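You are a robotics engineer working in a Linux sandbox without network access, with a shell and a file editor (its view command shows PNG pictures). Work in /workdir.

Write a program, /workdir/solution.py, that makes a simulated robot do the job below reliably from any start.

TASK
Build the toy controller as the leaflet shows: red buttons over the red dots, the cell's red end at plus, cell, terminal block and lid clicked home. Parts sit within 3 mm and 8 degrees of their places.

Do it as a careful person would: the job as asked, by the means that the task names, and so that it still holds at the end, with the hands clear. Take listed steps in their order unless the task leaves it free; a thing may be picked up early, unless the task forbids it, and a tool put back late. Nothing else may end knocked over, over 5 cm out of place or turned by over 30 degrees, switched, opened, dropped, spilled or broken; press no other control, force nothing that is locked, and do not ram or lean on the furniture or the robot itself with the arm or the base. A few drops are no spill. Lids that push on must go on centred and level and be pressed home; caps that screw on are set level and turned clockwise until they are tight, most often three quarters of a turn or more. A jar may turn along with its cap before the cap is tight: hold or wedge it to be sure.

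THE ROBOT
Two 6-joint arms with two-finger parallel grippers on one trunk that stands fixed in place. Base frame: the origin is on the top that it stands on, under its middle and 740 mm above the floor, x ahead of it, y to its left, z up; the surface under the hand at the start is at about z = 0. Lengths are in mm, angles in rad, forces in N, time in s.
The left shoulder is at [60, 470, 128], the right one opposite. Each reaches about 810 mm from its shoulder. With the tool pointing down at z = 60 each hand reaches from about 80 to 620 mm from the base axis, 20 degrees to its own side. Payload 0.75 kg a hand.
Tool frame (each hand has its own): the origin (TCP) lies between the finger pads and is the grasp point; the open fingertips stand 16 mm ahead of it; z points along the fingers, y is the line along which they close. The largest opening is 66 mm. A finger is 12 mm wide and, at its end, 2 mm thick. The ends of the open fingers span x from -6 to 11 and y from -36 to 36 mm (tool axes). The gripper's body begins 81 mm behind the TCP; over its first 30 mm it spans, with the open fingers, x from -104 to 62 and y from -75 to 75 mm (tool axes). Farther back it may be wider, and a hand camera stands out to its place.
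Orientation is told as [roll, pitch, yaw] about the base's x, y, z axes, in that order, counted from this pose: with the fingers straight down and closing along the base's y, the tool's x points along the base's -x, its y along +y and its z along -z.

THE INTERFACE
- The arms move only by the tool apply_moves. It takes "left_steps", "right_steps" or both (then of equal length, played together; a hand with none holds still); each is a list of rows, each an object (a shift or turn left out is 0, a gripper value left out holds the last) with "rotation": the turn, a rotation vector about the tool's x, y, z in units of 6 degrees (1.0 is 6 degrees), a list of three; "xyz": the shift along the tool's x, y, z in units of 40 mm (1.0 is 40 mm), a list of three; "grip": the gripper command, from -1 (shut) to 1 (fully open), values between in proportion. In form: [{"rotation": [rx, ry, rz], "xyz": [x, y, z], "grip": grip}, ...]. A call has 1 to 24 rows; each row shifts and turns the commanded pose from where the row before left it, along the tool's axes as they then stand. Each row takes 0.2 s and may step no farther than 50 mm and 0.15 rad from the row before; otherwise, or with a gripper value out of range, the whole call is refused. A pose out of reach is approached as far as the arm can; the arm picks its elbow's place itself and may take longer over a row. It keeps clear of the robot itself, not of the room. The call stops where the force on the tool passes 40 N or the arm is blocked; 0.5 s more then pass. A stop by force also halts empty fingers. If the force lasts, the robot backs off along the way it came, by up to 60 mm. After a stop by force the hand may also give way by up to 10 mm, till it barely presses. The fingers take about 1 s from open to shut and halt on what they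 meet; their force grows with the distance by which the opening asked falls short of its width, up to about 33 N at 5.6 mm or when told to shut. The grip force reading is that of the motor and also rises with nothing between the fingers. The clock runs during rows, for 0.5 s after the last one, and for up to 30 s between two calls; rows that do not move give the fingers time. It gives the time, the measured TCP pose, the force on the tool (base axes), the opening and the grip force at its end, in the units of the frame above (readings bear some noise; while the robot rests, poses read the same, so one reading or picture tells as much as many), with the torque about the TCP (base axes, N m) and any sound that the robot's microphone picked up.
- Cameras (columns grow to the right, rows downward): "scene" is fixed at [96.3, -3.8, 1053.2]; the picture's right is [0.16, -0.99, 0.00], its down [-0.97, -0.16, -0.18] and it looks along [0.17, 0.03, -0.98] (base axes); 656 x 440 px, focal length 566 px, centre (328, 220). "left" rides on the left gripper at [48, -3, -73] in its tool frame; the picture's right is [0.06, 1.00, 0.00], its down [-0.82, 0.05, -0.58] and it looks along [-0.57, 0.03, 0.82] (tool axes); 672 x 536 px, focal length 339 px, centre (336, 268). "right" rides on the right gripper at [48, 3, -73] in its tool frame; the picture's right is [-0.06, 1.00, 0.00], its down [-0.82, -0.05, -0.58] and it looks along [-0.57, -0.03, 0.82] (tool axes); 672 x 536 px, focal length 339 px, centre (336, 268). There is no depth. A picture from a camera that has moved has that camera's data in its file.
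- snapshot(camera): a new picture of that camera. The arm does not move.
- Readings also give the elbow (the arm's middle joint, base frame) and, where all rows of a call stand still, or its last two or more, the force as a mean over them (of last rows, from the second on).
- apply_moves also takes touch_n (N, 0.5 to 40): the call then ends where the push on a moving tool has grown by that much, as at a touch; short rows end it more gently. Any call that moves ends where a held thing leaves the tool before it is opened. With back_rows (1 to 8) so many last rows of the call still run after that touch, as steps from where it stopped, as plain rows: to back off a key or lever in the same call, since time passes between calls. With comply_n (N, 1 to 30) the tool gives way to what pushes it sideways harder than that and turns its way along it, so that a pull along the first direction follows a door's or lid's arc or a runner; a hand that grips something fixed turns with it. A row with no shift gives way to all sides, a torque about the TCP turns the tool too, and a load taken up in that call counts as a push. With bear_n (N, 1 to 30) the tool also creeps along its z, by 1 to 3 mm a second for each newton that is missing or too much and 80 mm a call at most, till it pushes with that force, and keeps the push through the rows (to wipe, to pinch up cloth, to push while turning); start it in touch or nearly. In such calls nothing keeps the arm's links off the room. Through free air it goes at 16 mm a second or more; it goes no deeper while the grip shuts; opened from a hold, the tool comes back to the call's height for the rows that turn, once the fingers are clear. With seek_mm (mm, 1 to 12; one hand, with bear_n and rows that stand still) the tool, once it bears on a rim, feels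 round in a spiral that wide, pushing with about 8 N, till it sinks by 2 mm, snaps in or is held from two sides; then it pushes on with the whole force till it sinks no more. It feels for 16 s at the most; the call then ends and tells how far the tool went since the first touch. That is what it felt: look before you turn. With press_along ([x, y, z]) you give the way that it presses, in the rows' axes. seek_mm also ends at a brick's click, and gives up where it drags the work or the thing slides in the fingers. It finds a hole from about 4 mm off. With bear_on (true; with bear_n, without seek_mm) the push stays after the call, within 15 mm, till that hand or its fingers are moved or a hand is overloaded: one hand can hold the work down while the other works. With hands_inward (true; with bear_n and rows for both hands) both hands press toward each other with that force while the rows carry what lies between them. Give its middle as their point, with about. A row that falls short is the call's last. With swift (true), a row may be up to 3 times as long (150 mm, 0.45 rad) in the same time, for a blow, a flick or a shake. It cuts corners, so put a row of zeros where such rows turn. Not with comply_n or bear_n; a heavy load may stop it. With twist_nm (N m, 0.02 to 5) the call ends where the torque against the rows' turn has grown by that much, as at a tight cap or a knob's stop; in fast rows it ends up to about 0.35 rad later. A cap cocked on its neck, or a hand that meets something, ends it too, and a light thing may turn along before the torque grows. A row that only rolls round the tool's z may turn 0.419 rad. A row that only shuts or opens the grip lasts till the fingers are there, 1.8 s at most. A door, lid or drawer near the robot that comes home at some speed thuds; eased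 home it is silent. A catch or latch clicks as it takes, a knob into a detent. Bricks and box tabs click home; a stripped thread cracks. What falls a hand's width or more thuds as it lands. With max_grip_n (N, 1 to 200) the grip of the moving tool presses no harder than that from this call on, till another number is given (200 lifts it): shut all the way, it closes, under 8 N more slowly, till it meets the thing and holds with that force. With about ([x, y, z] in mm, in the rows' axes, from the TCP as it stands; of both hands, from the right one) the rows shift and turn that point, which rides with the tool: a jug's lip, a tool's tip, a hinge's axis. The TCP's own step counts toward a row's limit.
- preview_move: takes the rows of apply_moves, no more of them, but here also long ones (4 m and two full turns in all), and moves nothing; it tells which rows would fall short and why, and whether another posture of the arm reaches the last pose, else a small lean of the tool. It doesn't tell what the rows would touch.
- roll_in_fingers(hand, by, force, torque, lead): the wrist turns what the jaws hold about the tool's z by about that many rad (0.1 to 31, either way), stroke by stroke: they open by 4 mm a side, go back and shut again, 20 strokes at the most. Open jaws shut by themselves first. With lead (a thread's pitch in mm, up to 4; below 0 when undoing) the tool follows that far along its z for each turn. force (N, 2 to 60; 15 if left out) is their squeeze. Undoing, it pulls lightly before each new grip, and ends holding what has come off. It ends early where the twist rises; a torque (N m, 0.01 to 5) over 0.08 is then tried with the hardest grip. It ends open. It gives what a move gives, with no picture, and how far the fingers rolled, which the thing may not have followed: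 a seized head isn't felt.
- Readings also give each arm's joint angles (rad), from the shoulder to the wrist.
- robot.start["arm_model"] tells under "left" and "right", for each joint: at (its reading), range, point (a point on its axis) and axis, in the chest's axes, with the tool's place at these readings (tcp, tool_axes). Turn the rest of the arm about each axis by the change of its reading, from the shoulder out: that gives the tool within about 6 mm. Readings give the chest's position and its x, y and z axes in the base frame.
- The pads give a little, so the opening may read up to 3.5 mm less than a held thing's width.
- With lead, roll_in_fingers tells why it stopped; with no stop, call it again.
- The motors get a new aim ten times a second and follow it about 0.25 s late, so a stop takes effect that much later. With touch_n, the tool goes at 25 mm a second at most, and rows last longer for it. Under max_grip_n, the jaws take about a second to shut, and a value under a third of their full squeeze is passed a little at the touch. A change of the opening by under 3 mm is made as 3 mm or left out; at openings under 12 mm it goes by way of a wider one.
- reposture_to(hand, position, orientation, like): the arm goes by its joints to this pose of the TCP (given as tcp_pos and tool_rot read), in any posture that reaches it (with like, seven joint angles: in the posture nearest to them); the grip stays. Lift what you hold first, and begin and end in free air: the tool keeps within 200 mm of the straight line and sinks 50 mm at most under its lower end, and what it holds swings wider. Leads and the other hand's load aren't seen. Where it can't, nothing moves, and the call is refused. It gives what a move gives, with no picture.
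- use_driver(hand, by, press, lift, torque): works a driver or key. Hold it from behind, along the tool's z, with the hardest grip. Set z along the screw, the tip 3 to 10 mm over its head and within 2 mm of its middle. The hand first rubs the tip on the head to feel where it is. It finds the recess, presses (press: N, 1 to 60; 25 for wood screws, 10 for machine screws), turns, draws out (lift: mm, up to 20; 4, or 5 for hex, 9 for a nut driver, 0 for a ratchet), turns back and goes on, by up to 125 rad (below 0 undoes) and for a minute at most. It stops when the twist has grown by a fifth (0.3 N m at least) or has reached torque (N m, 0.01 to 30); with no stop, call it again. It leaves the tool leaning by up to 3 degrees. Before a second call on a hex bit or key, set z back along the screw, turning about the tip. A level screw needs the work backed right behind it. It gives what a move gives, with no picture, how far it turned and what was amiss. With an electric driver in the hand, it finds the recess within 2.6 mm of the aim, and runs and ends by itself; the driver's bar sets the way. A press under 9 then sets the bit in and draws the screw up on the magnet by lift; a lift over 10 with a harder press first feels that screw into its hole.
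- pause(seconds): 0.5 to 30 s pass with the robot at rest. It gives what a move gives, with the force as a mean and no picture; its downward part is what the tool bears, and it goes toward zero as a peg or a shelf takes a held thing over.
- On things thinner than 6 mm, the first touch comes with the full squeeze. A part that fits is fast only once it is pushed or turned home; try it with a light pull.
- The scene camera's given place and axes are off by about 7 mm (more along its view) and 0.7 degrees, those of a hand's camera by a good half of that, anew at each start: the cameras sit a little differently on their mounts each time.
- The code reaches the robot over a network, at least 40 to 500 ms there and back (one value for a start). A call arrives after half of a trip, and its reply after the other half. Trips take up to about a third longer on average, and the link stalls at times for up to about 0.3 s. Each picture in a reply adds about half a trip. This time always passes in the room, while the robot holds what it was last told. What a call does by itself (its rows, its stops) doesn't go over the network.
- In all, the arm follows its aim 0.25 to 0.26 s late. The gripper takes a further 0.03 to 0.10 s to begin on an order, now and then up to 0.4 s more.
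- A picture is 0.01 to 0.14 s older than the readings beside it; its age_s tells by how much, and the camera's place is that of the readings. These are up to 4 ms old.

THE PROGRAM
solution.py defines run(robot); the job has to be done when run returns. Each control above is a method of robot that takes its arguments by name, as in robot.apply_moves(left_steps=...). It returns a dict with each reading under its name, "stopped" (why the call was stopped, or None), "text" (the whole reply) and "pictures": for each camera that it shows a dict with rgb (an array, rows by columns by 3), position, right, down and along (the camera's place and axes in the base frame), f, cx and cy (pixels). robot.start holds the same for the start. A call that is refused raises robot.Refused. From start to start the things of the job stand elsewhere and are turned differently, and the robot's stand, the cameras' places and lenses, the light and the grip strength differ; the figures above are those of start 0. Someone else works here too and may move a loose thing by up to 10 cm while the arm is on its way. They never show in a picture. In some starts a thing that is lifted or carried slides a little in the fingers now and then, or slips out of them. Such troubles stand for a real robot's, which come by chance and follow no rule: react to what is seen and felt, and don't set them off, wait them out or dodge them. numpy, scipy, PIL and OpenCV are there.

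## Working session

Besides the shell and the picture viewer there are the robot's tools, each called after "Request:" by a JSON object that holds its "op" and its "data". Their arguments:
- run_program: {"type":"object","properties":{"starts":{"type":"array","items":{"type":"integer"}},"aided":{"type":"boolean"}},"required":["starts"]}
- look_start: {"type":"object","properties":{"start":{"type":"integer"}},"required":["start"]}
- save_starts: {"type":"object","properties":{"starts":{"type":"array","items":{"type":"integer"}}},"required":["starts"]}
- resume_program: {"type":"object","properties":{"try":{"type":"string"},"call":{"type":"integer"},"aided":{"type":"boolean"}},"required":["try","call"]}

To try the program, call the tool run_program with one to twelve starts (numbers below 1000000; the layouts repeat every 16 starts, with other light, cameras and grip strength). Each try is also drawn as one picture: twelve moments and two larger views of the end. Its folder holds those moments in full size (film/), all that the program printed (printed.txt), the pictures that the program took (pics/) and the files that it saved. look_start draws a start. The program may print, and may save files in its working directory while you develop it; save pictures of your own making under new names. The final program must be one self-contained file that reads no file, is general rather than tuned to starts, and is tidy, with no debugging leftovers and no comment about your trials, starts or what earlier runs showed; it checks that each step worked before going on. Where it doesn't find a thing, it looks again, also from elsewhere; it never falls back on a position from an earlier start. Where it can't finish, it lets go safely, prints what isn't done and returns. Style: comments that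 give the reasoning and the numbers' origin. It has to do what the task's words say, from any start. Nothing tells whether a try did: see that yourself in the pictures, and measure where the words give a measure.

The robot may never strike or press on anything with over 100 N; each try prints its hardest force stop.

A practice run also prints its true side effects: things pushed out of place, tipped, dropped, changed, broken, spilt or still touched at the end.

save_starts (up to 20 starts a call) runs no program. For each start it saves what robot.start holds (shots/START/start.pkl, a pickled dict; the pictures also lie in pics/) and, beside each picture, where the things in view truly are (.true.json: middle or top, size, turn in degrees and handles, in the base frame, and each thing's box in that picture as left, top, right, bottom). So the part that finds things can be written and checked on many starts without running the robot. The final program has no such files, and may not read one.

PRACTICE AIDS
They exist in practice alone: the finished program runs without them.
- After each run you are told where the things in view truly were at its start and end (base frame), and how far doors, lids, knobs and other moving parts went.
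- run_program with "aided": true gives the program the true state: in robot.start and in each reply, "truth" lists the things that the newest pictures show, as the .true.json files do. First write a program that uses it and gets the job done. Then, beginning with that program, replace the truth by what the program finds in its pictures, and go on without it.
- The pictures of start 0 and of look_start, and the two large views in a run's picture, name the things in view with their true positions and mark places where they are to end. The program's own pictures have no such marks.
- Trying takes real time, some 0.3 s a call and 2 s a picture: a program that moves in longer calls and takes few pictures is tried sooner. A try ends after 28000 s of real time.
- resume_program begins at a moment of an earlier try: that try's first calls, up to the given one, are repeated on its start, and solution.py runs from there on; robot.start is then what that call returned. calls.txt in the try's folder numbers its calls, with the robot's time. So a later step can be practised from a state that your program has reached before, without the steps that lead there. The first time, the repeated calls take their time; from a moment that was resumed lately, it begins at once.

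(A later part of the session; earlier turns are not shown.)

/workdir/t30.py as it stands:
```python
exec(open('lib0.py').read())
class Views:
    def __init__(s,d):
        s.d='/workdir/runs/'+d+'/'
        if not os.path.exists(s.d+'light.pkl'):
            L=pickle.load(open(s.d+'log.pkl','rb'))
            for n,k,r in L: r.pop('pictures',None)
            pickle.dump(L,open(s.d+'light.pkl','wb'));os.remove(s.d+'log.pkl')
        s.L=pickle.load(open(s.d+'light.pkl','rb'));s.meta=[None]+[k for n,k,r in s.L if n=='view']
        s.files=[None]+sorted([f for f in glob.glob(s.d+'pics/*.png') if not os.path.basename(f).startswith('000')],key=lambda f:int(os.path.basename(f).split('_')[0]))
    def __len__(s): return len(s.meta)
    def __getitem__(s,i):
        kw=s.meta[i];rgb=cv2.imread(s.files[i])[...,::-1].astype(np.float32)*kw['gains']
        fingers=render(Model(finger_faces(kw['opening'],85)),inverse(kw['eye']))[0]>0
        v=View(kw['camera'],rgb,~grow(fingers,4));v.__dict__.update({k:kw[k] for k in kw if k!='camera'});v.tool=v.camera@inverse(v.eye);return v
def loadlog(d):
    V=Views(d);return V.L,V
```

```bash
cd /workdir && cat src/c_render.py | sed -n 1,320p; cat t57.py tl.py t32.py t33.py show.sh
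```

```text
# ----------------------------------------------------------------------------- pictures and rendering

FOCAL, CENTRE, SIZE = 339.0, np.array([336.0, 268.0]), (672, 536)     # the hand cameras' lens


MAT_COLOUR = np.array([70, 85, 100], np.float32)      # pictures are balanced to give the mat this colour


class View:
    """A hand picture in balanced colours, with the camera's pose and the pixels that can be trusted."""

    def __init__(self, camera, rgb, usable):
        self.camera, self.rgb, self.usable = camera, rgb, usable

    def likeness(self):
        """For each material, how much each pixel looks like it (-1 to 1), by its log colour ratios."""
        light = np.log(blur(self.rgb, 0.7) + 6)
        level, a, b = light[..., 1], light[..., 0] - light[..., 1], light[..., 2] - light[..., 1]

        def all_of(*terms):
            return np.clip(np.min(terms, 0), -1, 1)

        # The mat lies at (a, b) = (-0.17, 0.15), the table at (0.05, -0.05), black plastic between.
        sheen = all_of((0.065 - np.hypot(a + 0.045, b - 0.055)) / 0.025, (4.75 - level) / 0.15)
        green = all_of((-0.38 - a) / 0.12, (-0.08 - b) / 0.1)
        bright = np.clip((level - 4.7) / 0.4, 0, 1)
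        red = all_of((a - 0.4) / 0.2, (b + 0.3) / 0.1)
        halo = all_of(np.zeros_like(a), grow(red > 0, 3) - 1.0, -red)       # round a button, red bleeds into black
        return {"red": red, "blue": all_of((b - 0.33) / 0.1),
                "green": green, "steel": -green,
                "wood": all_of((0.07 * bright - 0.11 - b) / 0.04, (b + 0.45) / 0.05, (0.13 - abs(a - 0.01)) / 0.04),
                "black": np.max([sheen, halo, all_of((3.7 - level) / 0.35, (0.3 - abs(a)) / 0.1)], 0),
                "white": all_of((level - 4.95) / 0.1, (0.1 - abs(a)) / 0.03, (0.1 - abs(b - 0.04)) / 0.03),
                "cloth": all_of((-0.42 - b) / 0.1, (a + 0.2) / 0.1)}

    def fixtures(self):
        """Shades and 1/depth of the mat and all that is fixed to it."""
        shades, nearness = render(FIXTURES, inverse(self.camera))
        return shades, np.maximum(nearness, render(WALLS, inverse(self.camera))[1])

    def shows(self, points):
        """Which of these points lie in the trusted part of the picture, not behind something fixed."""
        pixels, depths = project(self.camera, points), apply(inverse(self.camera), points)[..., 2]
        u, v = np.moveaxis(np.clip(pixels, 0, np.array(SIZE) - 1).astype(int), -1, 0)
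        inside = ((pixels > 2) & (pixels < np.array(SIZE) - 2)).all(-1)
        return inside & self.usable[v, u] & (self.fixtures[1][v, u] * (depths - 3) < 1)

    def without(self, *things):
        """The same view, not trusted where these (model, pose) pairs stand in it."""
        usable = self.usable
        for model, where in things:
            usable = usable & ~grow(silhouette(model, where, self.camera), 2)
        view = copy.copy(self)
        view.usable = usable
        return view


def blur(image, sigma):
    return cv2.GaussianBlur(image, (0, 0), sigma, borderType=cv2.BORDER_REPLICATE) if sigma else image


def grow(mask, by):
    return cv2.dilate(mask.astype(np.uint8), np.ones((2 * by + 1,) * 2, np.uint8)) > 0


def rays(pixels):
    return np.c_[(np.asarray(pixels) - CENTRE) / FOCAL, np.ones(len(pixels))]


def project(camera, points):
    local = apply(inverse(camera), points)
    return local[..., :2] / np.maximum(local[..., 2:], 1e-3) * FOCAL + CENTRE


def on_plane(camera, pixels, height):
    """Where these pixels' rays meet a level plane (very far off for rays that don't go down)."""
    directions = rays(pixels) @ camera[:3, :3].T
    return camera[:3, 3] + directions * ((height - camera[2, 3]) / np.minimum(directions[:, 2:], -1e-3))


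def render(model, M, window=(0, 0, *SIZE), scale=1.0):
    """Shade number and 1/depth over a window of the picture, for the model at M in the camera's frame."""
    x0, y0, x1, y1 = window
    X, Y = ((((np.arange(round((b - a) * scale)) + 0.5) / scale + a - c) / FOCAL).astype(np.float32)
            for a, b, c in ((x0, x1, CENTRE[0]), (y0, y1, CENTRE[1])))
    shades, nearness = np.zeros((len(Y), len(X)), np.uint8), np.zeros((len(Y), len(X)), np.float32)
    corners, normals = apply(M, model.corners), model.normals @ M[:3, :3].T
    offsets = model.offsets + normals @ M[:3, 3]
    front = np.nonzero((offsets < -1e-3) & (corners[..., 2].min(1) > 3))[0]
    corners, planes = corners[front], (normals[front] / offsets[front, None]).astype(np.float32)
    flat = corners[..., :2] / corners[..., 2:]
    columns = np.searchsorted(X, [flat[..., 0].min(1), flat[..., 0].max(1)])
    rows = np.searchsorted(Y, [flat[..., 1].min(1), flat[..., 1].max(1)])
    # Each edge bounds its face from the left or from the right; `cuts` is where, row by row.
    edges = np.cross(np.roll(corners, -1, 1), corners)
    slope = np.where(abs(edges[..., :1]) < 1e-6, 1e-6, edges[..., :1])
    cuts = -(edges[..., 1:2] * Y + edges[..., 2:] + 1e-3) / slope
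    lefts, rights = np.where(slope > 0, cuts, -9).max(1), np.where(slope < 0, cuts, 9).min(1)
    for i in np.nonzero((columns[1] > columns[0]) & (rows[1] > rows[0]))[0]:
        u, v = slice(*columns[:, i]), slice(*rows[:, i])
        near = planes[i, 0] * X[u] + (planes[i, 1] * Y[v, None] + planes[i, 2])
        seen = (X[u] >= lefts[i, v, None]) & (X[u] <= rights[i, v, None]) & (near > nearness[v, u])
        np.copyto(nearness[v, u], near, where=seen)
        shades[v, u][seen] = model.shade[front[i]]
    return shades, nearness


def silhouette(model, where, camera):
    return render(model, inverse(camera) @ where)[0] > 0


def window_round(camera, points, margin):
    local = apply(inverse(camera), points)
    pixels = project(camera, points)[local[:, 2] > 3]
    if not len(pixels):
        return None
    low, high = np.maximum(pixels.min(0) - margin, 0), np.minimum(pixels.max(0) + margin, SIZE)
    return (*low.astype(int), *high.astype(int)) if (high - low).min() > margin + 2 else None


def crop(image, window):
    return image[window[1]:window[3], window[0]:window[2]]


def imitate(model, where, view, soften):
    """Paints the model as the view's camera would see it, to be compared with the real picture.

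    Nothing is assumed about the light: each shade gets the colour that suits the picture best, and
    the background is carried in from round the outline. Both pictures are blurred by `soften`.
    """
    window = window_round(view.camera, apply(where, model.points), 8 + 3 * soften)
    if window is None:
        return None
    shades, nearness = render(model, inverse(view.camera) @ where, window, 3)
    nearness = nearness[1::3, 1::3]
    hidden = (nearness > 0) & (crop(view.fixtures[1], window) * (1 - 3 * nearness) > nearness)
    real, usable = crop(view.rgb, window), crop(view.usable, window) & ~hidden
    present = np.nonzero(np.bincount(shades.ravel())[1:])[0] + 1
    if not len(present):
        return None
    sigma = np.hypot(0.7, soften)       # 0.7 px is the cameras' own blur
    cover = [cv2.resize((shades == k).view(np.uint8) * np.uint8(255), real.shape[1::-1],
                        interpolation=cv2.INTER_AREA).astype(np.float32) / 255 for k in present]
    outside = ((blur(sum(cover), 0.6 * sigma + 0.4) < 0.03) & usable).astype(np.float32)
    cover = np.stack([blur(c, sigma) for c in cover], -1)
    solid = cover.sum(-1)
    used = (solid > 0.02) & (blur(usable.astype(np.float32), sigma) > 0.97)
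    if used.sum() < 30:
        return None
    known = np.dstack([real * outside[..., None], outside])
    known = blur(known, 2.5) + 0.02 * cv2.blur(known, (25, 25))
    background = known[..., :3] / (known[..., 3:] + 1e-9)
    behind = (1 - solid)[..., None] * background
    real = blur(real, soften)
    A, wanted, weight = cover[used], (real - behind)[used], np.ones(used.sum(), np.float32)
    for _ in range(2):
        weighted = A * weight[:, None]
        colours = np.linalg.solve(weighted.T @ A + 0.3 * np.eye(len(present)),
                                  weighted.T @ wanted + 0.3 * wanted.sum(0) / A.sum()).astype(np.float32)
        misfit = ((wanted - A @ colours) ** 2).sum(1)
        weight = 1 / (1 + misfit / (4 * np.median(misfit) + 1))
    # The facets that stand for a round side have no edges in the real picture.
    materials = np.array(model.materials)[present]
    smooth = np.max([cover[..., materials == material].sum(-1) for material in ("blue", "red", "white")], 0) > 0.97
    return dict(real=real, painted=cover @ colours + behind, background=background, used=used, window=window,
                nearness=nearness, smooth=smooth)


def pull_of_view(model, where, view, soften):
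    """Normal equations for the nudge of the model that makes its painting more like the picture."""
    shown = imitate(model, where, view, soften)
    if shown is None:
        return np.zeros((6, 6)), np.zeros(6)
    reach = 2 * int(2 * np.hypot(1, soften)) + 1
    nearness = cv2.dilate(shown["nearness"], np.ones((reach, reach), np.uint8))
    gx, gy = (cv2.Sobel(shown["painted"], -1, a, 1 - a, ksize=1) / 2 for a in (1, 0))
    contrast = (gx * gx + gy * gy).sum(-1)
    edge = shown["used"] & ~shown["smooth"] & (nearness > 0) & (contrast > 0.5)
    if edge.sum() < 10:
        return np.zeros((6, 6)), np.zeros(6)
    ray = rays(np.argwhere(edge)[:, ::-1] + 0.5 + shown["window"][:2])
    near, axes = nearness[edge][:, None], view.camera[:3, :3]
    lever = apply(view.camera, ray / near) - where[:3, 3]
    J = 0
    for k, gradient in enumerate((gx, gy)):
        flow = (axes[:, k] - ray[:, k:k + 1] * axes[:, 2]) * FOCAL * near
        J = J - gradient[edge][..., None] * np.c_[flow, np.cross(lever, flow)][:, None]
    error = (shown["real"] - shown["painted"])[edge]
    misfit = (error ** 2).sum(1)
    # Glare, shadows and stray things count little; neighbouring pixels are not independent.
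    weight = 1 / (np.median(misfit) + 0.05 * contrast[edge] + 2 + misfit / 3) / (6 + 6 * soften ** 2)
    J = J.reshape(-1, 6)
    weighted = J.T * np.repeat(weight, 3)
    return weighted @ J, weighted @ error.ravel()


def fit(model, where, views, doubt, softens=(2, 2, 1, 1, 0, 0), axes=np.eye(3)):
    """Refines a model's pose on the views. `doubt` is how far it may shift and turn along these axes."""
    expected, both = where, np.kron(np.eye(2), axes)
    prior = both / np.array(doubt, float) ** 2 @ both.T
    for soften in softens:
        H, g = prior.copy(), prior @ difference(expected, where)
        for view in views:
            more_H, more_g = pull_of_view(model, where, view, soften)
            H, g = H + more_H, g + more_g
        # The colours adapt to a misplaced model and so damp each step; 1.25 makes up for it.
        where = nudged(where, 1.25 * np.linalg.solve(H, g))
    return where


def fit_about(faces, point, where, *arguments):
    """As fit, for a shape that turns about this point of itself."""
    return fit(Model(moved(faces, pose(-point))), where @ pose(point), *arguments) @ pose(-point)


# ----------------------------------------------------------------------------- the mat's grid

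def line_points(rgb, where):
    """Sub-pixel points on thin bright lines, with the lines' normals."""
    light = blur(np.log(rgb.sum(2) + 18), 1.3)
    gx, gy = cv2.Sobel(light, -1, 1, 0, ksize=1) / 2, cv2.Sobel(light, -1, 0, 1, ksize=1) / 2
    xx, yy = cv2.Sobel(light, -1, 2, 0, ksize=1), cv2.Sobel(light, -1, 0, 2, ksize=1)
    xy = cv2.Sobel(gx, -1, 0, 1, ksize=1) / 2
    strength = np.maximum(np.hypot((xx - yy) / 2, xy) - (xx + yy) / 2, 0)
    angle = np.arctan2(blur(-2 * xy * strength, 3), blur((yy - xx) * strength, 3)) / 2
    nx, ny = np.cos(angle), np.sin(angle)
    curve = xx * nx * nx + 2 * xy * nx * ny + yy * ny * ny
    peak = -(gx * nx + gy * ny) / np.minimum(curve, -1e-6)
    found = (curve < -0.007) & (abs(peak) < 0.55) & where
    _, labels, stats, _ = cv2.connectedComponentsWithStats(found.view(np.uint8))
    found &= stats[labels, cv2.CC_STAT_AREA] >= 12
    normals = np.c_[nx[found], ny[found]]
    return np.argwhere(found)[:, ::-1] + 0.5 + peak[found][:, None] * normals, normals


def settle_on_grid(camera, ray, family, widths):
    """Moves the camera till the rays meet the nearest grid lines. Gives pose, misses (px), information."""
    across, n = np.eye(3)[family], np.arange(len(ray))
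    for width in widths:
        direction = ray @ camera[:3, :3].T
        depth = (MAT_TOP - camera[2, 3]) / direction[:, 2]
        lever = direction * depth[:, None]
        miss = (lever[n, family] + camera[family, 3] + GRID_PITCH / 2) % GRID_PITCH - GRID_PITCH / 2
        slope = across - np.outer(direction[n, family] / direction[:, 2], UP)
        to_pixels = FOCAL / depth / norm((slope @ camera[:3, :3])[:, :2])
        J, miss = np.c_[slope, np.cross(lever, slope)] * to_pixels[:, None], miss * to_pixels
        weighted = J.T / (1 + (miss / width) ** 2) ** 2
        H = weighted @ J + np.diag([0.1] * 3 + [1e3] * 3)
        camera = nudged(camera, -np.linalg.solve(H, weighted @ miss))
    return camera, miss, H


def grid_guesses(camera, ray, planes):
    """Camera poses that suit the grid, for a reading that may be several degrees off."""
    for lean in itertools.product(np.arange(-3, 4) * 0.03, repeat=2):
        axes = rot([*lean, 0]) @ camera[:3, :3]
        normal = planes @ axes.T
        axes = rz(-np.angle(np.exp(4j * np.arctan2(normal[:, 1], normal[:, 0])).sum()) / 4) @ axes
        normal, direction = planes @ axes.T, ray @ axes.T
        family = (abs(normal[:, 1]) > abs(normal[:, 0])).astype(int)
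        # At the right height the lines of each family fall in step with the grid's pitch.
        heights = (camera[2, 3] - MAT_TOP) * np.exp(np.linspace(-0.15, 0.15, 31))
        turns = np.outer(heights, direction[np.arange(len(ray)), family] / -direction[:, 2]) / GRID_PITCH
        sums = np.array([np.exp(2j * np.pi * turns[:, family == k]).sum(1) for k in (0, 1)])
        best = np.argmax(abs(sums).sum(0))
        place = -np.angle(sums[:, best]) / (2 * np.pi) * GRID_PITCH
        place += np.round((camera[:2, 3] - place) / GRID_PITCH) * GRID_PITCH
        yield abs(sums[:, best]).sum(), pose([*place, heights[best] + MAT_TOP], axes)


def camera_from_grid(rgb, on_mat, camera, rough):
    """The camera's true pose (but for whole squares) and its covariance, or None."""
    pixels, normals = line_points(rgb, on_mat)
    near = norm(on_plane(camera, pixels, MAT_TOP) - camera[:3, 3]) < 2.5 * (camera[2, 3] - MAT_TOP)
    ray, normals = rays(pixels[near]), normals[near]
    if len(ray) < 200:
        return None
    planes = np.cross(ray, np.c_[-normals[:, 1], normals[:, 0], np.zeros(len(ray))])
    guesses = [camera]
    if rough:
        few = slice(None, None, len(ray) // 300 + 1)
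        guesses = [g for _, g in sorted(grid_guesses(camera, ray[few], planes[few]), key=lambda g: -g[0])[:4]]
    results = []
    for guess in guesses:
        normal = planes @ guess[:3, :3].T
        family = (abs(normal[:, 1]) > abs(normal[:, 0])).astype(int)
        results.append(settle_on_grid(guess, ray, family, (8, 5, 3, 2, 1, 0.7, 0.5, 0.5)))
    camera, miss, H = max(results, key=lambda result: (abs(result[1]) < 0.8).sum())
    if (abs(miss) < 0.8).mean() < 0.8:
        return None
    # Points along one line share their errors, so each counts as good to 1.5 px only.
    return camera, np.linalg.inv(H) * 1.5 ** 2


def bare_mat(rgb, usable, camera, slack):
    """Pixels that show the blue mat: the bluest wide stretch where the mat should be."""
    coarse = np.argwhere(np.ones((SIZE[1] // 4, SIZE[0] // 4)))[:, ::-1] * 4 + 2
    x, y, _ = on_plane(camera, coarse, MAT_TOP).T
    inside = (abs(x) < MAT_X[1] + slack) & (y > MAT_Y[0] - slack) & (y < MAT_Y[1] + slack)
    inside = np.kron(inside.reshape(SIZE[1] // 4, -1), np.ones((4, 4), bool)) & usable
    light = np.log(blur(rgb, 2) + 4)
    blue, green = light[..., 2] - light[..., 0], light[..., 2] - light[..., 1]
    if inside.sum() < 3000:
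        return np.zeros_like(usable)
    bluest = inside & (blue + green > np.percentile((blue + green)[inside], 80))
    return inside & (abs(blue - np.median(blue[bluest])) < 0.14) & (abs(green - np.median(green[bluest])) < 0.08)
exec(open('tl.py').read())
import re
def note(*a): pass
TOP=Model(block("black", span(13.9), span(4.85), (5, 7.9)) + block("red", span(2.45, 7), span(2.2), (7, 10.5)))
BTN=Model(block("red", span(2.45, 7), span(2.2), (7.9, 10.5)))
class J(Job):
    def __init__(s): s.scene=Scene();s.lid=LID_SEAT
for run in sys.argv[1:]:
    L,V=loadlog(run);looks=[];cases=[]
    for l in open('runs/%s/debug.txt'%run):
        m=re.match(r'   look #(\d+)',l)
        if m: looks.append(int(m[1]))
        m=re.match(r'RESULT (left|right) switch',l)
        if m and (m[1],looks[-2],looks[-1]) not in cases: cases.append((m[1],looks[-2],looks[-1]))
    for side,a,b in cases[:3]:
        places=SWITCH_PLACES[:4] if side=='left' else SWITCH_PLACES[4:];j=J()
        for p in places: q=Part(SWITCH,p.seat);q.place=p;j.scene.parts.append(q)
        views=[V[a],V[b]];out=[]
        for p in places:
            others=[(SWITCH.model,o.seat) for o in places if o is not p];vs=[]
            for v in views:
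                s=j.seat_in_view(p,v,p.seat);w=v.without(*others);w.camera=p.seat@inverse(s)@v.camera;vs.append(w)
            row=[]
            for M,start in((TOP,0),(BTN,0),(TOP,-4)):
                w=fit(M,raised(p.seat,start),vs,[2,2,3,FIXED,FIXED,FIXED],(4,3,2,2,1,1,0));row+=list((w-p.seat)[:3,3])
            out.append(row)
        print(run,side,a,b);print(np.array(out).round(1))
exec(open('/workdir/t30.py').read())
KINDS={k.name:k for k in (CELL,TERMINAL,SWITCH,PAD,LID)}
def tile(v,point=None,r=30,size=360,model=None,where=None,label='',gain=None):
    if point is None and v.held:
        where=v.camera@inverse(v.eye)@v.held[1] if where is None else where;model=KINDS[v.held[0]].model;point=where[:3,3]
    if point is None: point=(v.camera@inverse(v.eye)@pose([3.5,0,16]))[:3,3]
    c=project(v.camera,np.array(point,float));R=int(r*FOCAL/norm(v.camera[:3,3]-point))
    c=np.clip(c,R,np.array(SIZE)-R);win=(int(c[0])-R,int(c[1])-R,int(c[0])+R,int(c[1])+R);s=size/(2*R)
    im=cv2.resize(zoom(v.rgb,win,1,gain),(size,size),interpolation=cv2.INTER_CUBIC)
    if model is not None: outline(im,model,inverse(v.camera)@where,s,win,(0,255,255))
    cv2.putText(im,str(label),(3,16),0,.55,(255,255,255),2);return im
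def replay(L,side):
    """yields (snapshot count, name, kwargs, reply, aims of the rows, reading)"""
    s=0;T=None
    for nm,k,r in L:
        if nm=='snapshot': s+=1
        if nm=='reposture_to' and k['hand']==side:
            T=pose(k['position'],Rotation.from_euler('xyz',k['orientation']).as_matrix()@FINGERS_DOWN);aims=[solve_joints(side,T)]
        elif nm=='apply_moves' and side+'_steps' in k and T is not None:
            aims=[]
            for x in k[side+'_steps']:
                T=T@pose(np.array(x.get('xyz',[0,0,0.]))*40,rot(np.array(x.get('rotation',[0,0,0.]))*6*DEG));aims.append(solve_joints(side,T))
        else: continue
        yield s,nm,k,r,np.array(aims),np.delete(r[side+'_joint angles'],2)*JOINT_SIGN[side]
def ortho(v,xr,yr,z,s=10,step=5,O=np.eye(4)):
    X,Y=np.meshgrid((np.arange(xr[0]*s,xr[1]*s)+.5)/s,-(np.arange(-yr[1]*s,-yr[0]*s)+.5)/s)
    P=apply(O,np.c_[X.ravel(),Y.ravel(),np.full(X.size,z)]);u=(project(v.camera,P)-.5).astype(np.float32).reshape(*X.shape,2)
    im=cv2.remap(v.rgb[:,:,::-1].copy(),u[...,0],u[...,1],cv2.INTER_CUBIC)
    im=np.clip(im*(235/np.percentile(im,99)),0,255).astype(np.uint8)
    for x in range(int(np.ceil(xr[0]/step))*step,xr[1],step):
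        for y in range(int(np.ceil(yr[0]/step))*step,yr[1],step): cv2.circle(im,(int((x-xr[0])*s),int((yr[1]-y)*s)),1,(255,0,255),-1)
        if x%5==0: cv2.putText(im,str(x),(int((x-xr[0])*s)-8,12),0,.45,(0,255,255),1)
    return im
View.doubt=0
exec(open('t30.py').read().split("if __name__")[0])
KINDS={k.name:k for k in (CELL,TERMINAL,SWITCH,PAD,LID)}
def tile(v,point=None,r=30,size=360,model=None,where=None,label='',gain=None):
    if v.held and point is None:
        where=v.camera@inverse(v.eye)@v.held[1] if where is None else where;model=KINDS[v.held[0]].model;point=where[:3,3]
    if point is None: point=(v.camera@inverse(v.eye)@pose([3.5,0,16]))[:3,3]
    c=project(v.camera,np.array(point,float));R=int(r*FOCAL/norm(v.camera[:3,3]-point))
    c=np.clip(c,R,np.array(SIZE)-R);win=(int(c[0])-R,int(c[1])-R,int(c[0])+R,int(c[1])+R);s=size/(2*R)
    im=cv2.resize(zoom(v.rgb,win,1,gain),(size,size),interpolation=cv2.INTER_CUBIC)
    if model is not None: outline(im,model,inverse(v.camera)@where,s,win,(0,255,255))
    cv2.putText(im,str(label),(3,16),0,.55,(255,255,255),2);return im
if __name__=='__main__':
    L,V=loadlog(sys.argv[1]);ims=[]
    for a in sys.argv[3:]:
        n,*p=a.split(':');ims.append(tile(V[int(n)],np.array(eval(p[0]),float) if p else None,float(sys.argv[2]),label=n))
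    mont(ims,'/tmp/m.png',min(5,len(ims)))
exec(open('t30.py').read())
L,V=loadlog(sys.argv[1]);side=sys.argv[2];a,b=map(int,sys.argv[3].split('-'))
c=0;s=0
for n,k,r in L:
    if n in('view','start'): continue
    c+=1;s+=n=='snapshot'
    if a<=c<=b:
        if n=='snapshot': print(c,'snap',s,[(t['centre'],t['yaw'],t['tilt']) for t in r.get('truth',[]) if sys.argv[4] in t['name']][:2]);continue
        print(c,n,len(k.get(side+'_steps',[])),{x:k[x] for x in k if x in('bear_n',)},[x['grip'] for x in k.get(side+'_steps',[]) if 'grip' in x],r['t'],r[side+'_tcp_pos'],r[side+'_tool_rot'],r[side+'_opening'],r[side+'_ft_force'],r['stopped'])
if len(sys.argv)>5: mont([np.clip(V[int(i)].rgb*1.1,0,255).astype(np.uint8)[...,::-1].copy() for i in sys.argv[5:]],'/tmp/m.png',3,0.7)
#!/bin/bash
# show.sh run from to
grep -v "^   look" runs/$1/debug.txt | sed -n "$2,$3p" | sed -E 's/ +/ /g; s/\[ /[/g; s/ \]/]/g' | cut -c1-${4:-170}
```

```bash
cd /workdir && cat src/b_shapes.py; cat dev/logger.py dev/run.py dev/short.py build.py
```

```text
# ----------------------------------------------------------------------------- shapes
# A shape is a list of flat faces (corners, outward normal, material). All sizes below were
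# measured by matching renderings to hand-camera pictures, with the mat's grid as the scale.

def span(half, middle=0):
    return middle - half, middle + half


def hull(material, points):
    points, faces = np.array(points, float), []
    for plane in np.unique(ConvexHull(points).equations.round(5) + 0.0, axis=0):
        corners = points[abs(points @ plane[:3] + plane[3]) < 5e-3]
        spokes = corners - corners.mean(0)
        order = np.argsort(np.arctan2(spokes @ np.cross(plane[:3], spokes[0]), spokes @ spokes[0]))
        faces.append((corners[order], plane[:3], material))
    return faces


def block(material, xs, ys, zs):
    return hull(material, list(itertools.product(xs, ys, zs)))


def ring(middle, radius, axis, n):
    t = np.arange(n) * 2 * np.pi / n
    return np.array(middle) + np.roll(np.c_[0 * t, radius * np.cos(t), radius * np.sin(t)], axis, 1)


def rod(material, middle, radius, axis, ends, n=20):
    return hull(material, np.vstack([ring(middle + np.eye(3)[axis] * end, radius, axis, n) for end in ends]))


def spot(material, middle, radius, axis, sign=1, n=10):
    """A round mark on a face whose normal is +-axis."""
    return [(ring(middle, radius, axis, n)[::sign], sign * np.eye(3)[axis], material)]


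def moved(faces, T):
    return [(apply(T, corners), T[:3, :3] @ normal, material) for corners, normal, material in faces]


def socket(half_x, half_y, wall, bottom, top, lead, drop):
    """Four wooden walls round an opening, whose mouth widens by `lead` over its last `drop` mm."""
    faces = []
    for k in range(4):
        along, inner = (half_x + wall, half_y) if k % 2 == 0 else (half_y + wall, half_x)
        section = [(inner, bottom), (inner + wall, bottom), (inner + wall, top), (inner + lead, top),
                   (inner, top - drop)]
        side = hull("wood", [(x, y, z) for x in span(along) for y, z in section])
        faces += moved(side, pose(axes=rz(k * np.pi / 2)))
    return faces


class Model:
    """A shape made ready for rendering. Faces of one material and direction share one shade."""

    def __init__(self, faces):
        most = max(len(face[0]) for face in faces)
        self.faces = faces
        self.corners = np.array([np.vstack([c] + [c[-1:]] * (most - len(c))) for c, _, _ in faces])
        self.points = np.unique(self.corners.reshape(-1, 3).round(2), axis=0)
        self.normals = np.array([normal for _, normal, _ in faces])
        self.offsets = (self.normals * self.corners[:, 0]).sum(1)
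        keys = [(material, *np.round(normal * 2.2).astype(int)) for _, normal, material in faces]
        shades = list(dict.fromkeys(keys))
        self.shade = np.array([shades.index(key) + 1 for key in keys])
        self.materials = [None] + [key[0] for key in shades]


MAT_TOP, FLOOR, POCKET_TOP, WALL_TOP = 11.0, 14.0, 20.0, 38.0
MAT_X, MAT_Y = span(340), (-80, 220)
GRID_PITCH = 20.0
# The eight arms of the two crosses, left cross first; each frame's x points away from its cross.
ARMS_OF_CROSSES = [pose([x, 0, 0], rz(k * np.pi / 2)) for x in (-58, 58) for k in range(4)]
DOTS = np.array([apply(arm, [30, 0, FLOOR]) for arm in ARMS_OF_CROSSES])
STANDS = [pose([165 + 45 * k, y, 0]) for y in (-15, 55) for k in range(4)]


def housing_faces():
    faces = moved(socket(11.25, 5.8, 2.15, FLOOR, 19, 1, 1.6), pose([0, 24, 0]))
    for arm, dot in zip(ARMS_OF_CROSSES, DOTS):
        faces += moved(socket(14.25, 5.25, 2.15, FLOOR, POCKET_TOP, 1, 1.6), arm @ pose([23, 0, 0]))
        faces += spot("red", dot + 0.3 * UP, 3.05, 2, n=16)
    for s, colour in ((-1, "black"), (1, "red")):
        faces += block("wood", span(27.8), span(1, -24 + 8.4 * s), (FLOOR, 21))
        faces += block(colour, (28.4 * s, 37.7 * s), span(6.9, -24), (FLOOR, 24.8))
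        contact = [(25.8, FLOOR), (28.4, FLOOR), (28.4, 24.8), (26.6, 24.8), (25.8, 23.6)]
        faces += hull("metal", [(s * x, y, z) for y in span(6.9, -24) for x, z in contact])
    for xs, ys in ((span(3.5, 33.2), span(1, -24)), (span(1, 33.2), span(3.5, -24)),
                   (span(3.3, -33.2), span(1.6, -21.6))):
        faces += block("white", xs, ys, (24, 25))
    return faces


def stand_faces():
    return socket(5.55, 2.6, 4, MAT_TOP, 20.5, 0.9, 1.6)


def mat_faces():
    """The mat with what is fixed to it: pad stands, the cell's rest, the stops round the housing."""
    faces = [(corners, normal, None if normal[2] > 0.5 else material)
             for corners, normal, material in block("wood", MAT_X, MAT_Y, (0, MAT_TOP))]
    for stand in STANDS:
        faces += moved(stand_faces(), stand)
    for s in (-1, 1):
        faces += block("wood", span(20, -255), span(1.6, 165 + 7.5 * s), (MAT_TOP, 14))
        for t in (-1, 1):
            faces += block("wood", (86 * s, 110.5 * s), (48.3 * t, 56.5 * t), (MAT_TOP, 20))
            faces += block("wood", (102.3 * s, 110.5 * s), (34 * t, 56.5 * t), (MAT_TOP, 20))
    return faces


def wall_faces():
    """The housing's walls, which tint what lies behind them."""
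    return socket(99, 45, 3, MAT_TOP, WALL_TOP, 0, 1)


# Each part's frame is in the middle of its body, z up and x along its length as it is fitted.
def switch_faces():
    faces = block("black", span(13.9), span(4.85), span(7.9))
    faces += block("red", span(2.45, 7), span(2.2), (7, 10.5))
    for x in (-5, 1.5, 8):
        faces += block("metal", span(1.7, x), span(5.15), (-7.5, -3.6))
    for s in (-1, 1):
        faces += spot("brass", (11, 4.9 * s, 5), 1.6, 1, s) + spot("brass", (-11, 4.9 * s, -5), 1.6, 1, s)
    return faces


def terminal_faces():
    """Screws on top; the wire holes face -y, toward the wires in the housing."""
    faces = block("green", span(10.9), span(5.4), span(7.4))
    for x in (-7.5, -2.5, 2.5, 7.5):
        faces += block("steel", span(1.55, x), (-5.6, -5), (-2.2, 2))
        faces += spot("steel", (x, 0, 7.5), 2.1, 2)
    return faces


def pad_faces():
    return block("wood", span(11), span(6.5), span(4)) + block("wood", span(5), span(2), (-16, -3))


def cell_faces():
    faces = rod("blue", (0, 0, 0), 7, 0, (-24.5, 14.1)) + rod("red", (0, 0, 0), 7, 0, (14.1, 24.1))
    return faces + rod("metal", (0, 0, 0), 2.8, 0, (24, 25.2), 10) + spot("metal", (-24.9, 0, 0), 5.4, 0, -1, 16)


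def lid_faces():
    """The knob and the collars of the slots; the plate is see-through. z = 0 is the plate's top."""
    faces = rod("white", (0, 0, 0), 10.9, 2, (0, 14.5), 24)
    for arm in ARMS_OF_CROSSES:
        faces += moved(socket(2.33, 5.35, 2.15, 0, 2.2, 1.2, 1.6), arm @ pose([30, 0, 0]))
    return faces


def finger_section(z):
    """(least x, greatest x, thickness) of a finger at the tool's z: it widens behind its tip."""
    back = TIP - z
    return -1.5 - 0.18 * back, 8.5 + 0.26 * back, 2 + 0.3 * back


def finger_faces(opening, length):
    faces = []
    for s in (-1, 1):
        sections = [(z, *finger_section(z)) for z in (TIP, TIP - length)]
        faces += hull("black", [(x, s * (opening / 2 + t), z) for z, x0, x1, thick in sections
                                for x in (x0, x1) for t in (0, thick)])
    return faces


TIP, TIP_MIDDLE, WIDE_OPEN = 15.8, 3.5, 66.0
HOUSING, FIXTURES, WALLS = Model(housing_faces()), Model(housing_faces() + mat_faces()), Model(wall_faces())
import pickle,time,traceback
np.set_printoptions(suppress=True,linewidth=200,precision=2)
LOG=[]
class Spy:
    def __init__(s,robot): s._r=robot;s.start=robot.start;s.Refused=robot.Refused;LOG.append(('start',{},{a:b for a,b in robot.start.items() if a!='pictures'}))
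    def __getattr__(s,name):
        def call(**k):
            r=getattr(s._r,name)(**k);LOG.append((name,k,{a:b for a,b in r.items() if a!='pictures'}));return r
        return call
def save_log():
    pickle.dump(LOG,open('light.pkl','wb'))
_out=open('debug.txt','w',buffering=1);_print=print
def print(*a,**k): _print(*a,**k,file=_out)
class Cap(BaseException): pass
WALL,TROUBLES,T0,COUNT=3000,8,time.time(),[0]
def note(*a):
    print(*[round(float(x),2) if isinstance(x,(float,np.floating)) else x for x in a])
    if a[0]=='TROUBLE':
        COUNT[0]+=1
        if not isinstance(a[1],Trouble): traceback.print_exc();traceback.print_exc(file=_out)
    if a[0] in('PLAN','TROUBLE') and (COUNT[0]>TROUBLES or time.time()-T0>WALL): raise Cap()
_look=Arm.look
def look(self):
    n=len(self.calibration.sightings);pred=self.calibration.predict(self.reading)[0];v=_look(self);good=len(self.calibration.sightings)>n
    print('   look #%d'%sum(e[0]=='snapshot' for e in LOG),self.side,'grid' if good else 'NOGRID',difference(v.camera,pred)[:3],'call',sum(e[0] not in('view','start') for e in LOG),'cpu %.0f'%time.process_time())
    LOG.append(('view',dict(side=self.side,tag=('look',),camera=v.camera,gains=self.gains,good=good,opening=self.opening,eye=self.calibration.eye,base=self.calibration.base,q=self.q,held=self.held and (self.held.part.kind.name,self.held.in_hand)),{}))
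    if len(LOG)%40<2: save_log()
    return v
Arm.look=look
_read=Arm.read
def read(self,reply):
    odd=[l for l in reply['text'].split('\n') if not l.startswith(('left_','right_','chest','t:','left joints','right joints'))]
    if odd and reply.get('t',0)>0: print('   TEXT',' | '.join(odd)[:250])
    _read(self,reply)
Arm.read=read
import os
START=int(os.getcwd().split('start')[-1]) if 'start' in os.getcwd() else -1
_run=run
import resource
def run(robot):
    try: _run(Spy(robot))
    except Cap: _print('CAPPED')
    except Exception: traceback.print_exc();traceback.print_exc(file=_out)
    save_log();print('END');_print('wall %.0f cpu %.0f troubles %d rss %d'%(time.time()-T0,time.process_time(),COUNT[0],resource.getrusage(0).ru_maxrss//1024))
WALL=420
STEPS[:]=STEPS[:1]
def _survey(self,arm,round_=0,till=None,_s=Job.survey):
    if round_ or arm.side=='left': _s(self,arm,round_,CELL)
Job.survey=_survey
import sys,glob
parts=sorted(glob.glob('/workdir/src/[a-y]_*.py'))
text=''.join(open(p).read() for p in parts)
for extra in sys.argv[1:]: text+='\n\n'+open(extra).read()
open('/workdir/solution.py','w').write(text)
compile(text,'solution.py','exec');print(len(text.split('\n')),'lines')
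```

```bash
cd /workdir && export OMP_NUM_THREADS=1 OPENBLAS_NUM_THREADS=1; grep -n "look #12[0-9]\|TROUB" runs/020_start14/debug.txt | head -30; awk '/look #118 /,/look #130 /' runs/020_start14/debug.txt | cut -c1-200; python3 t32.py 020_start14 50 '121:(-189,232,8)' '122:(-189,232,8)' '123:(-189,232,8)' '124:(-189,232,8)' '125:(-189,232,8)' '126:(-189,232,8)'; python3 t33.py 020_start14 left 334-352 switch
```

```text
340:   look #120 left grid [0.57 0.52 0.05] call 334 cpu 163
342:   look #121 left grid [-0.26 -0.02  0.31] call 336 cpu 172
344:   look #122 left grid [-0.26  0.02  0.27] call 338 cpu 180
346:TROUBLE the fingers don't get down beside the switch
347:   look #123 left grid [-0.02  0.14  0.41] call 343 cpu 187
349:   look #124 left grid [-0.93  0.28  0.46] call 346 cpu 195
351:TROUBLE the fingers don't get down beside the switch
352:   look #125 left grid [-0.21  0.14 -0.23] call 351 cpu 207
354:   look #126 left NOGRID [-0.11  0.22 -0.19] call 354 cpu 209
356:TROUBLE the fingers don't get down beside the switch
357:   look #127 left grid [0.   0.24 0.26] call 359 cpu 216
359:   look #128 left grid [-0.83  0.17  0.03] call 362 cpu 224
361:TROUBLE the fingers don't get down beside the switch
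362:   look #129 left grid [-0.27  0.34  0.1 ] call 367 cpu 237
366:TROUBLE the fingers don't get down beside the switch
371:TROUBLE the fingers don't get down beside the switch
376:TROUBLE the fingers don't get down beside the switch
381:TROUBLE the fingers don't get down beside the switch
386:TROUBLE the fingers don't get down beside the switch
   look #118 right NOGRID [ 0.15 -0.32  0.06] call 329 cpu 151
PLAN switch [-192.01  232.14    5.15] [-0. -1. -0.] 0.62 left None 8.41 [-0.37 -0.43 -0.82] 615.7 27.8 0.0
   look #119 left grid [-0.49  0.13  0.64] call 332 cpu 155
PLAN switch [-188.93  231.77    5.02] [0. 1. 0.] 0.67 left None 8.46 [ 0.36 -0.44 -0.82] 631.8 27.8 0.0
   look #120 left grid [0.57 0.52 0.05] call 334 cpu 163
PLAN switch [-188.87  231.82    5.  ] [0. 1. 0.] 0.67 left None 8.48 [-0.13  0.56 -0.82] 643.2 27.8 0.0
   look #121 left grid [-0.26 -0.02  0.31] call 336 cpu 172
PLAN switch [-188.89  231.87    5.02] [0. 1. 0.] 0.67 left None 8.47 None 656.4 27.8 0.0
   look #122 left grid [-0.26  0.02  0.27] call 338 cpu 180
take switch [-3.   -3.17  4.74]
TROUBLE the fingers don't get down beside the switch
   look #123 left grid [-0.02  0.14  0.41] call 343 cpu 187
PLAN switch [-188.91  231.82    5.01] [0. 1. 0.] 0.68 left None 9.12 None 679.2 27.8 0.0
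   look #124 left grid [-0.93  0.28  0.46] call 346 cpu 195
take switch [-1.63 -2.77  4.35]
TROUBLE the fingers don't get down beside the switch
   look #125 left grid [-0.21  0.14 -0.23] call 351 cpu 207
PLAN switch [-188.92  231.86    4.96] [-0.  1.  0.] 0.71 left None 10.08 None 712.5 27.8 0.0
   look #126 left NOGRID [-0.11  0.22 -0.19] call 354 cpu 209
take switch [-2.23 -4.27  4.46]
TROUBLE the fingers don't get down beside the switch
   look #127 left grid [0.   0.24 0.26] call 359 cpu 216
PLAN switch [-189.    232.01    5.04] [0. 1. 0.] 0.67 left None 10.71 None 733.6 27.8 0.0
   look #128 left grid [-0.83  0.17  0.03] call 362 cpu 224
take switch [-2.28 -2.95  4.28]
TROUBLE the fingers don't get down beside the switch
   look #129 left grid [-0.27  0.34  0.1 ] call 367 cpu 237
PLAN switch [-189.    232.      5.04] [-0.  1.  0.] 0.71 left None 11.65 None 767.3 27.8 0.0
   look #130 left grid [-0.3   0.24  0.07] call 370 cpu 240
334 snap 120 [([283.0, -71.0, 23.0], 90.0, 0), ([307.0, 22.0, 23.0], 0.0, 0)]
335 apply_moves 18 {} [1.0] 656.4 [501.1, 154.9, 82.6] [0.035, -0.242, 0.216] 65.8 [0.2, 0.6, -2.4] None
336 snap 121 [([283.0, -71.0, 23.0], 90.0, 0), ([307.0, 22.0, 23.0], 0.0, 0)]
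337 apply_moves 7 {} [0.35757575757575744] 667.1 [518.2, 158.2, 67.8] [0.007, 0.021, -0.248] 44.8 [-10.1, 7.2, -1.2] None
338 snap 122 [([283.0, -71.0, 23.0], 90.0, 0), ([307.0, 22.0, 23.0], 0.0, 0)]
339 apply_moves 4 {} [0.115151515151515] 674.8 [517.8, 159.2, 30.1] [0.007, 0.023, -0.251] 36.8 [0.5, -0.4, 2.1] None
340 apply_moves 3 {} [] 676.0 [516.7, 159.6, 27.4] [0.01, 0.031, -0.251] 36.4 [-9.0, 7.0, 11.4] None
341 apply_moves 4 {} [] 677.4 [514.1, 161.2, 63.7] [0.01, 0.035, -0.251] 36.8 [0.6, 1.1, -2.6] None
342 apply_moves 5 {} [1.0] 679.2 [472.5, 161.8, 135.0] [0.028, -0.239, -0.044] 65.8 [7.2, -6.0, 0.0] None
343 snap 123 [([283.0, -71.0, 23.0], 90.0, 0), ([307.0, 22.0, 23.0], 0.0, 0)]
344 apply_moves 24 {} [0.35757575757575744] 693.2 [503.6, 157.6, 82.1] [-0.003, 0.038, -2.717] 44.8 [-8.2, 5.4, -0.1] None
345 apply_moves 7 {} [] 695.2 [510.7, 158.8, 66.5] [-0.005, -0.026, 2.891] 44.8 [-7.5, 3.5, -0.9] None
346 snap 124 [([283.0, -71.0, 23.0], 90.0, 0), ([307.0, 22.0, 23.0], 0.0, 0)]
347 apply_moves 4 {} [0.115151515151515] 708.2 [510.4, 159.4, 30.1] [-0.005, -0.025, 2.89] 36.8 [1.5, -0.3, 2.5] None
348 apply_moves 3 {} [] 709.4 [509.9, 159.3, 27.2] [-0.009, -0.025, 2.883] 36.4 [-1.5, 1.4, 12.0] None
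349 apply_moves 4 {} [] 710.8 [507.2, 161.1, 62.1] [-0.01, -0.025, 2.882] 36.8 [0.0, 1.0, -4.0] None
350 apply_moves 4 {} [1.0] 712.5 [482.5, 160.8, 136.2] [-0.03, 0.232, 3.089] 65.8 [8.6, -5.8, 1.0] None
351 snap 125 [([283.0, -71.0, 23.0], 90.0, 0), ([307.0, 22.0, 23.0], 0.0, 0)]
352 apply_moves 24 {} [0.35757575757575744] 720.4 [516.5, 157.7, 66.2] [0.009, 0.026, -0.283] 44.8 [-10.8, 6.6, -1.1] None
```

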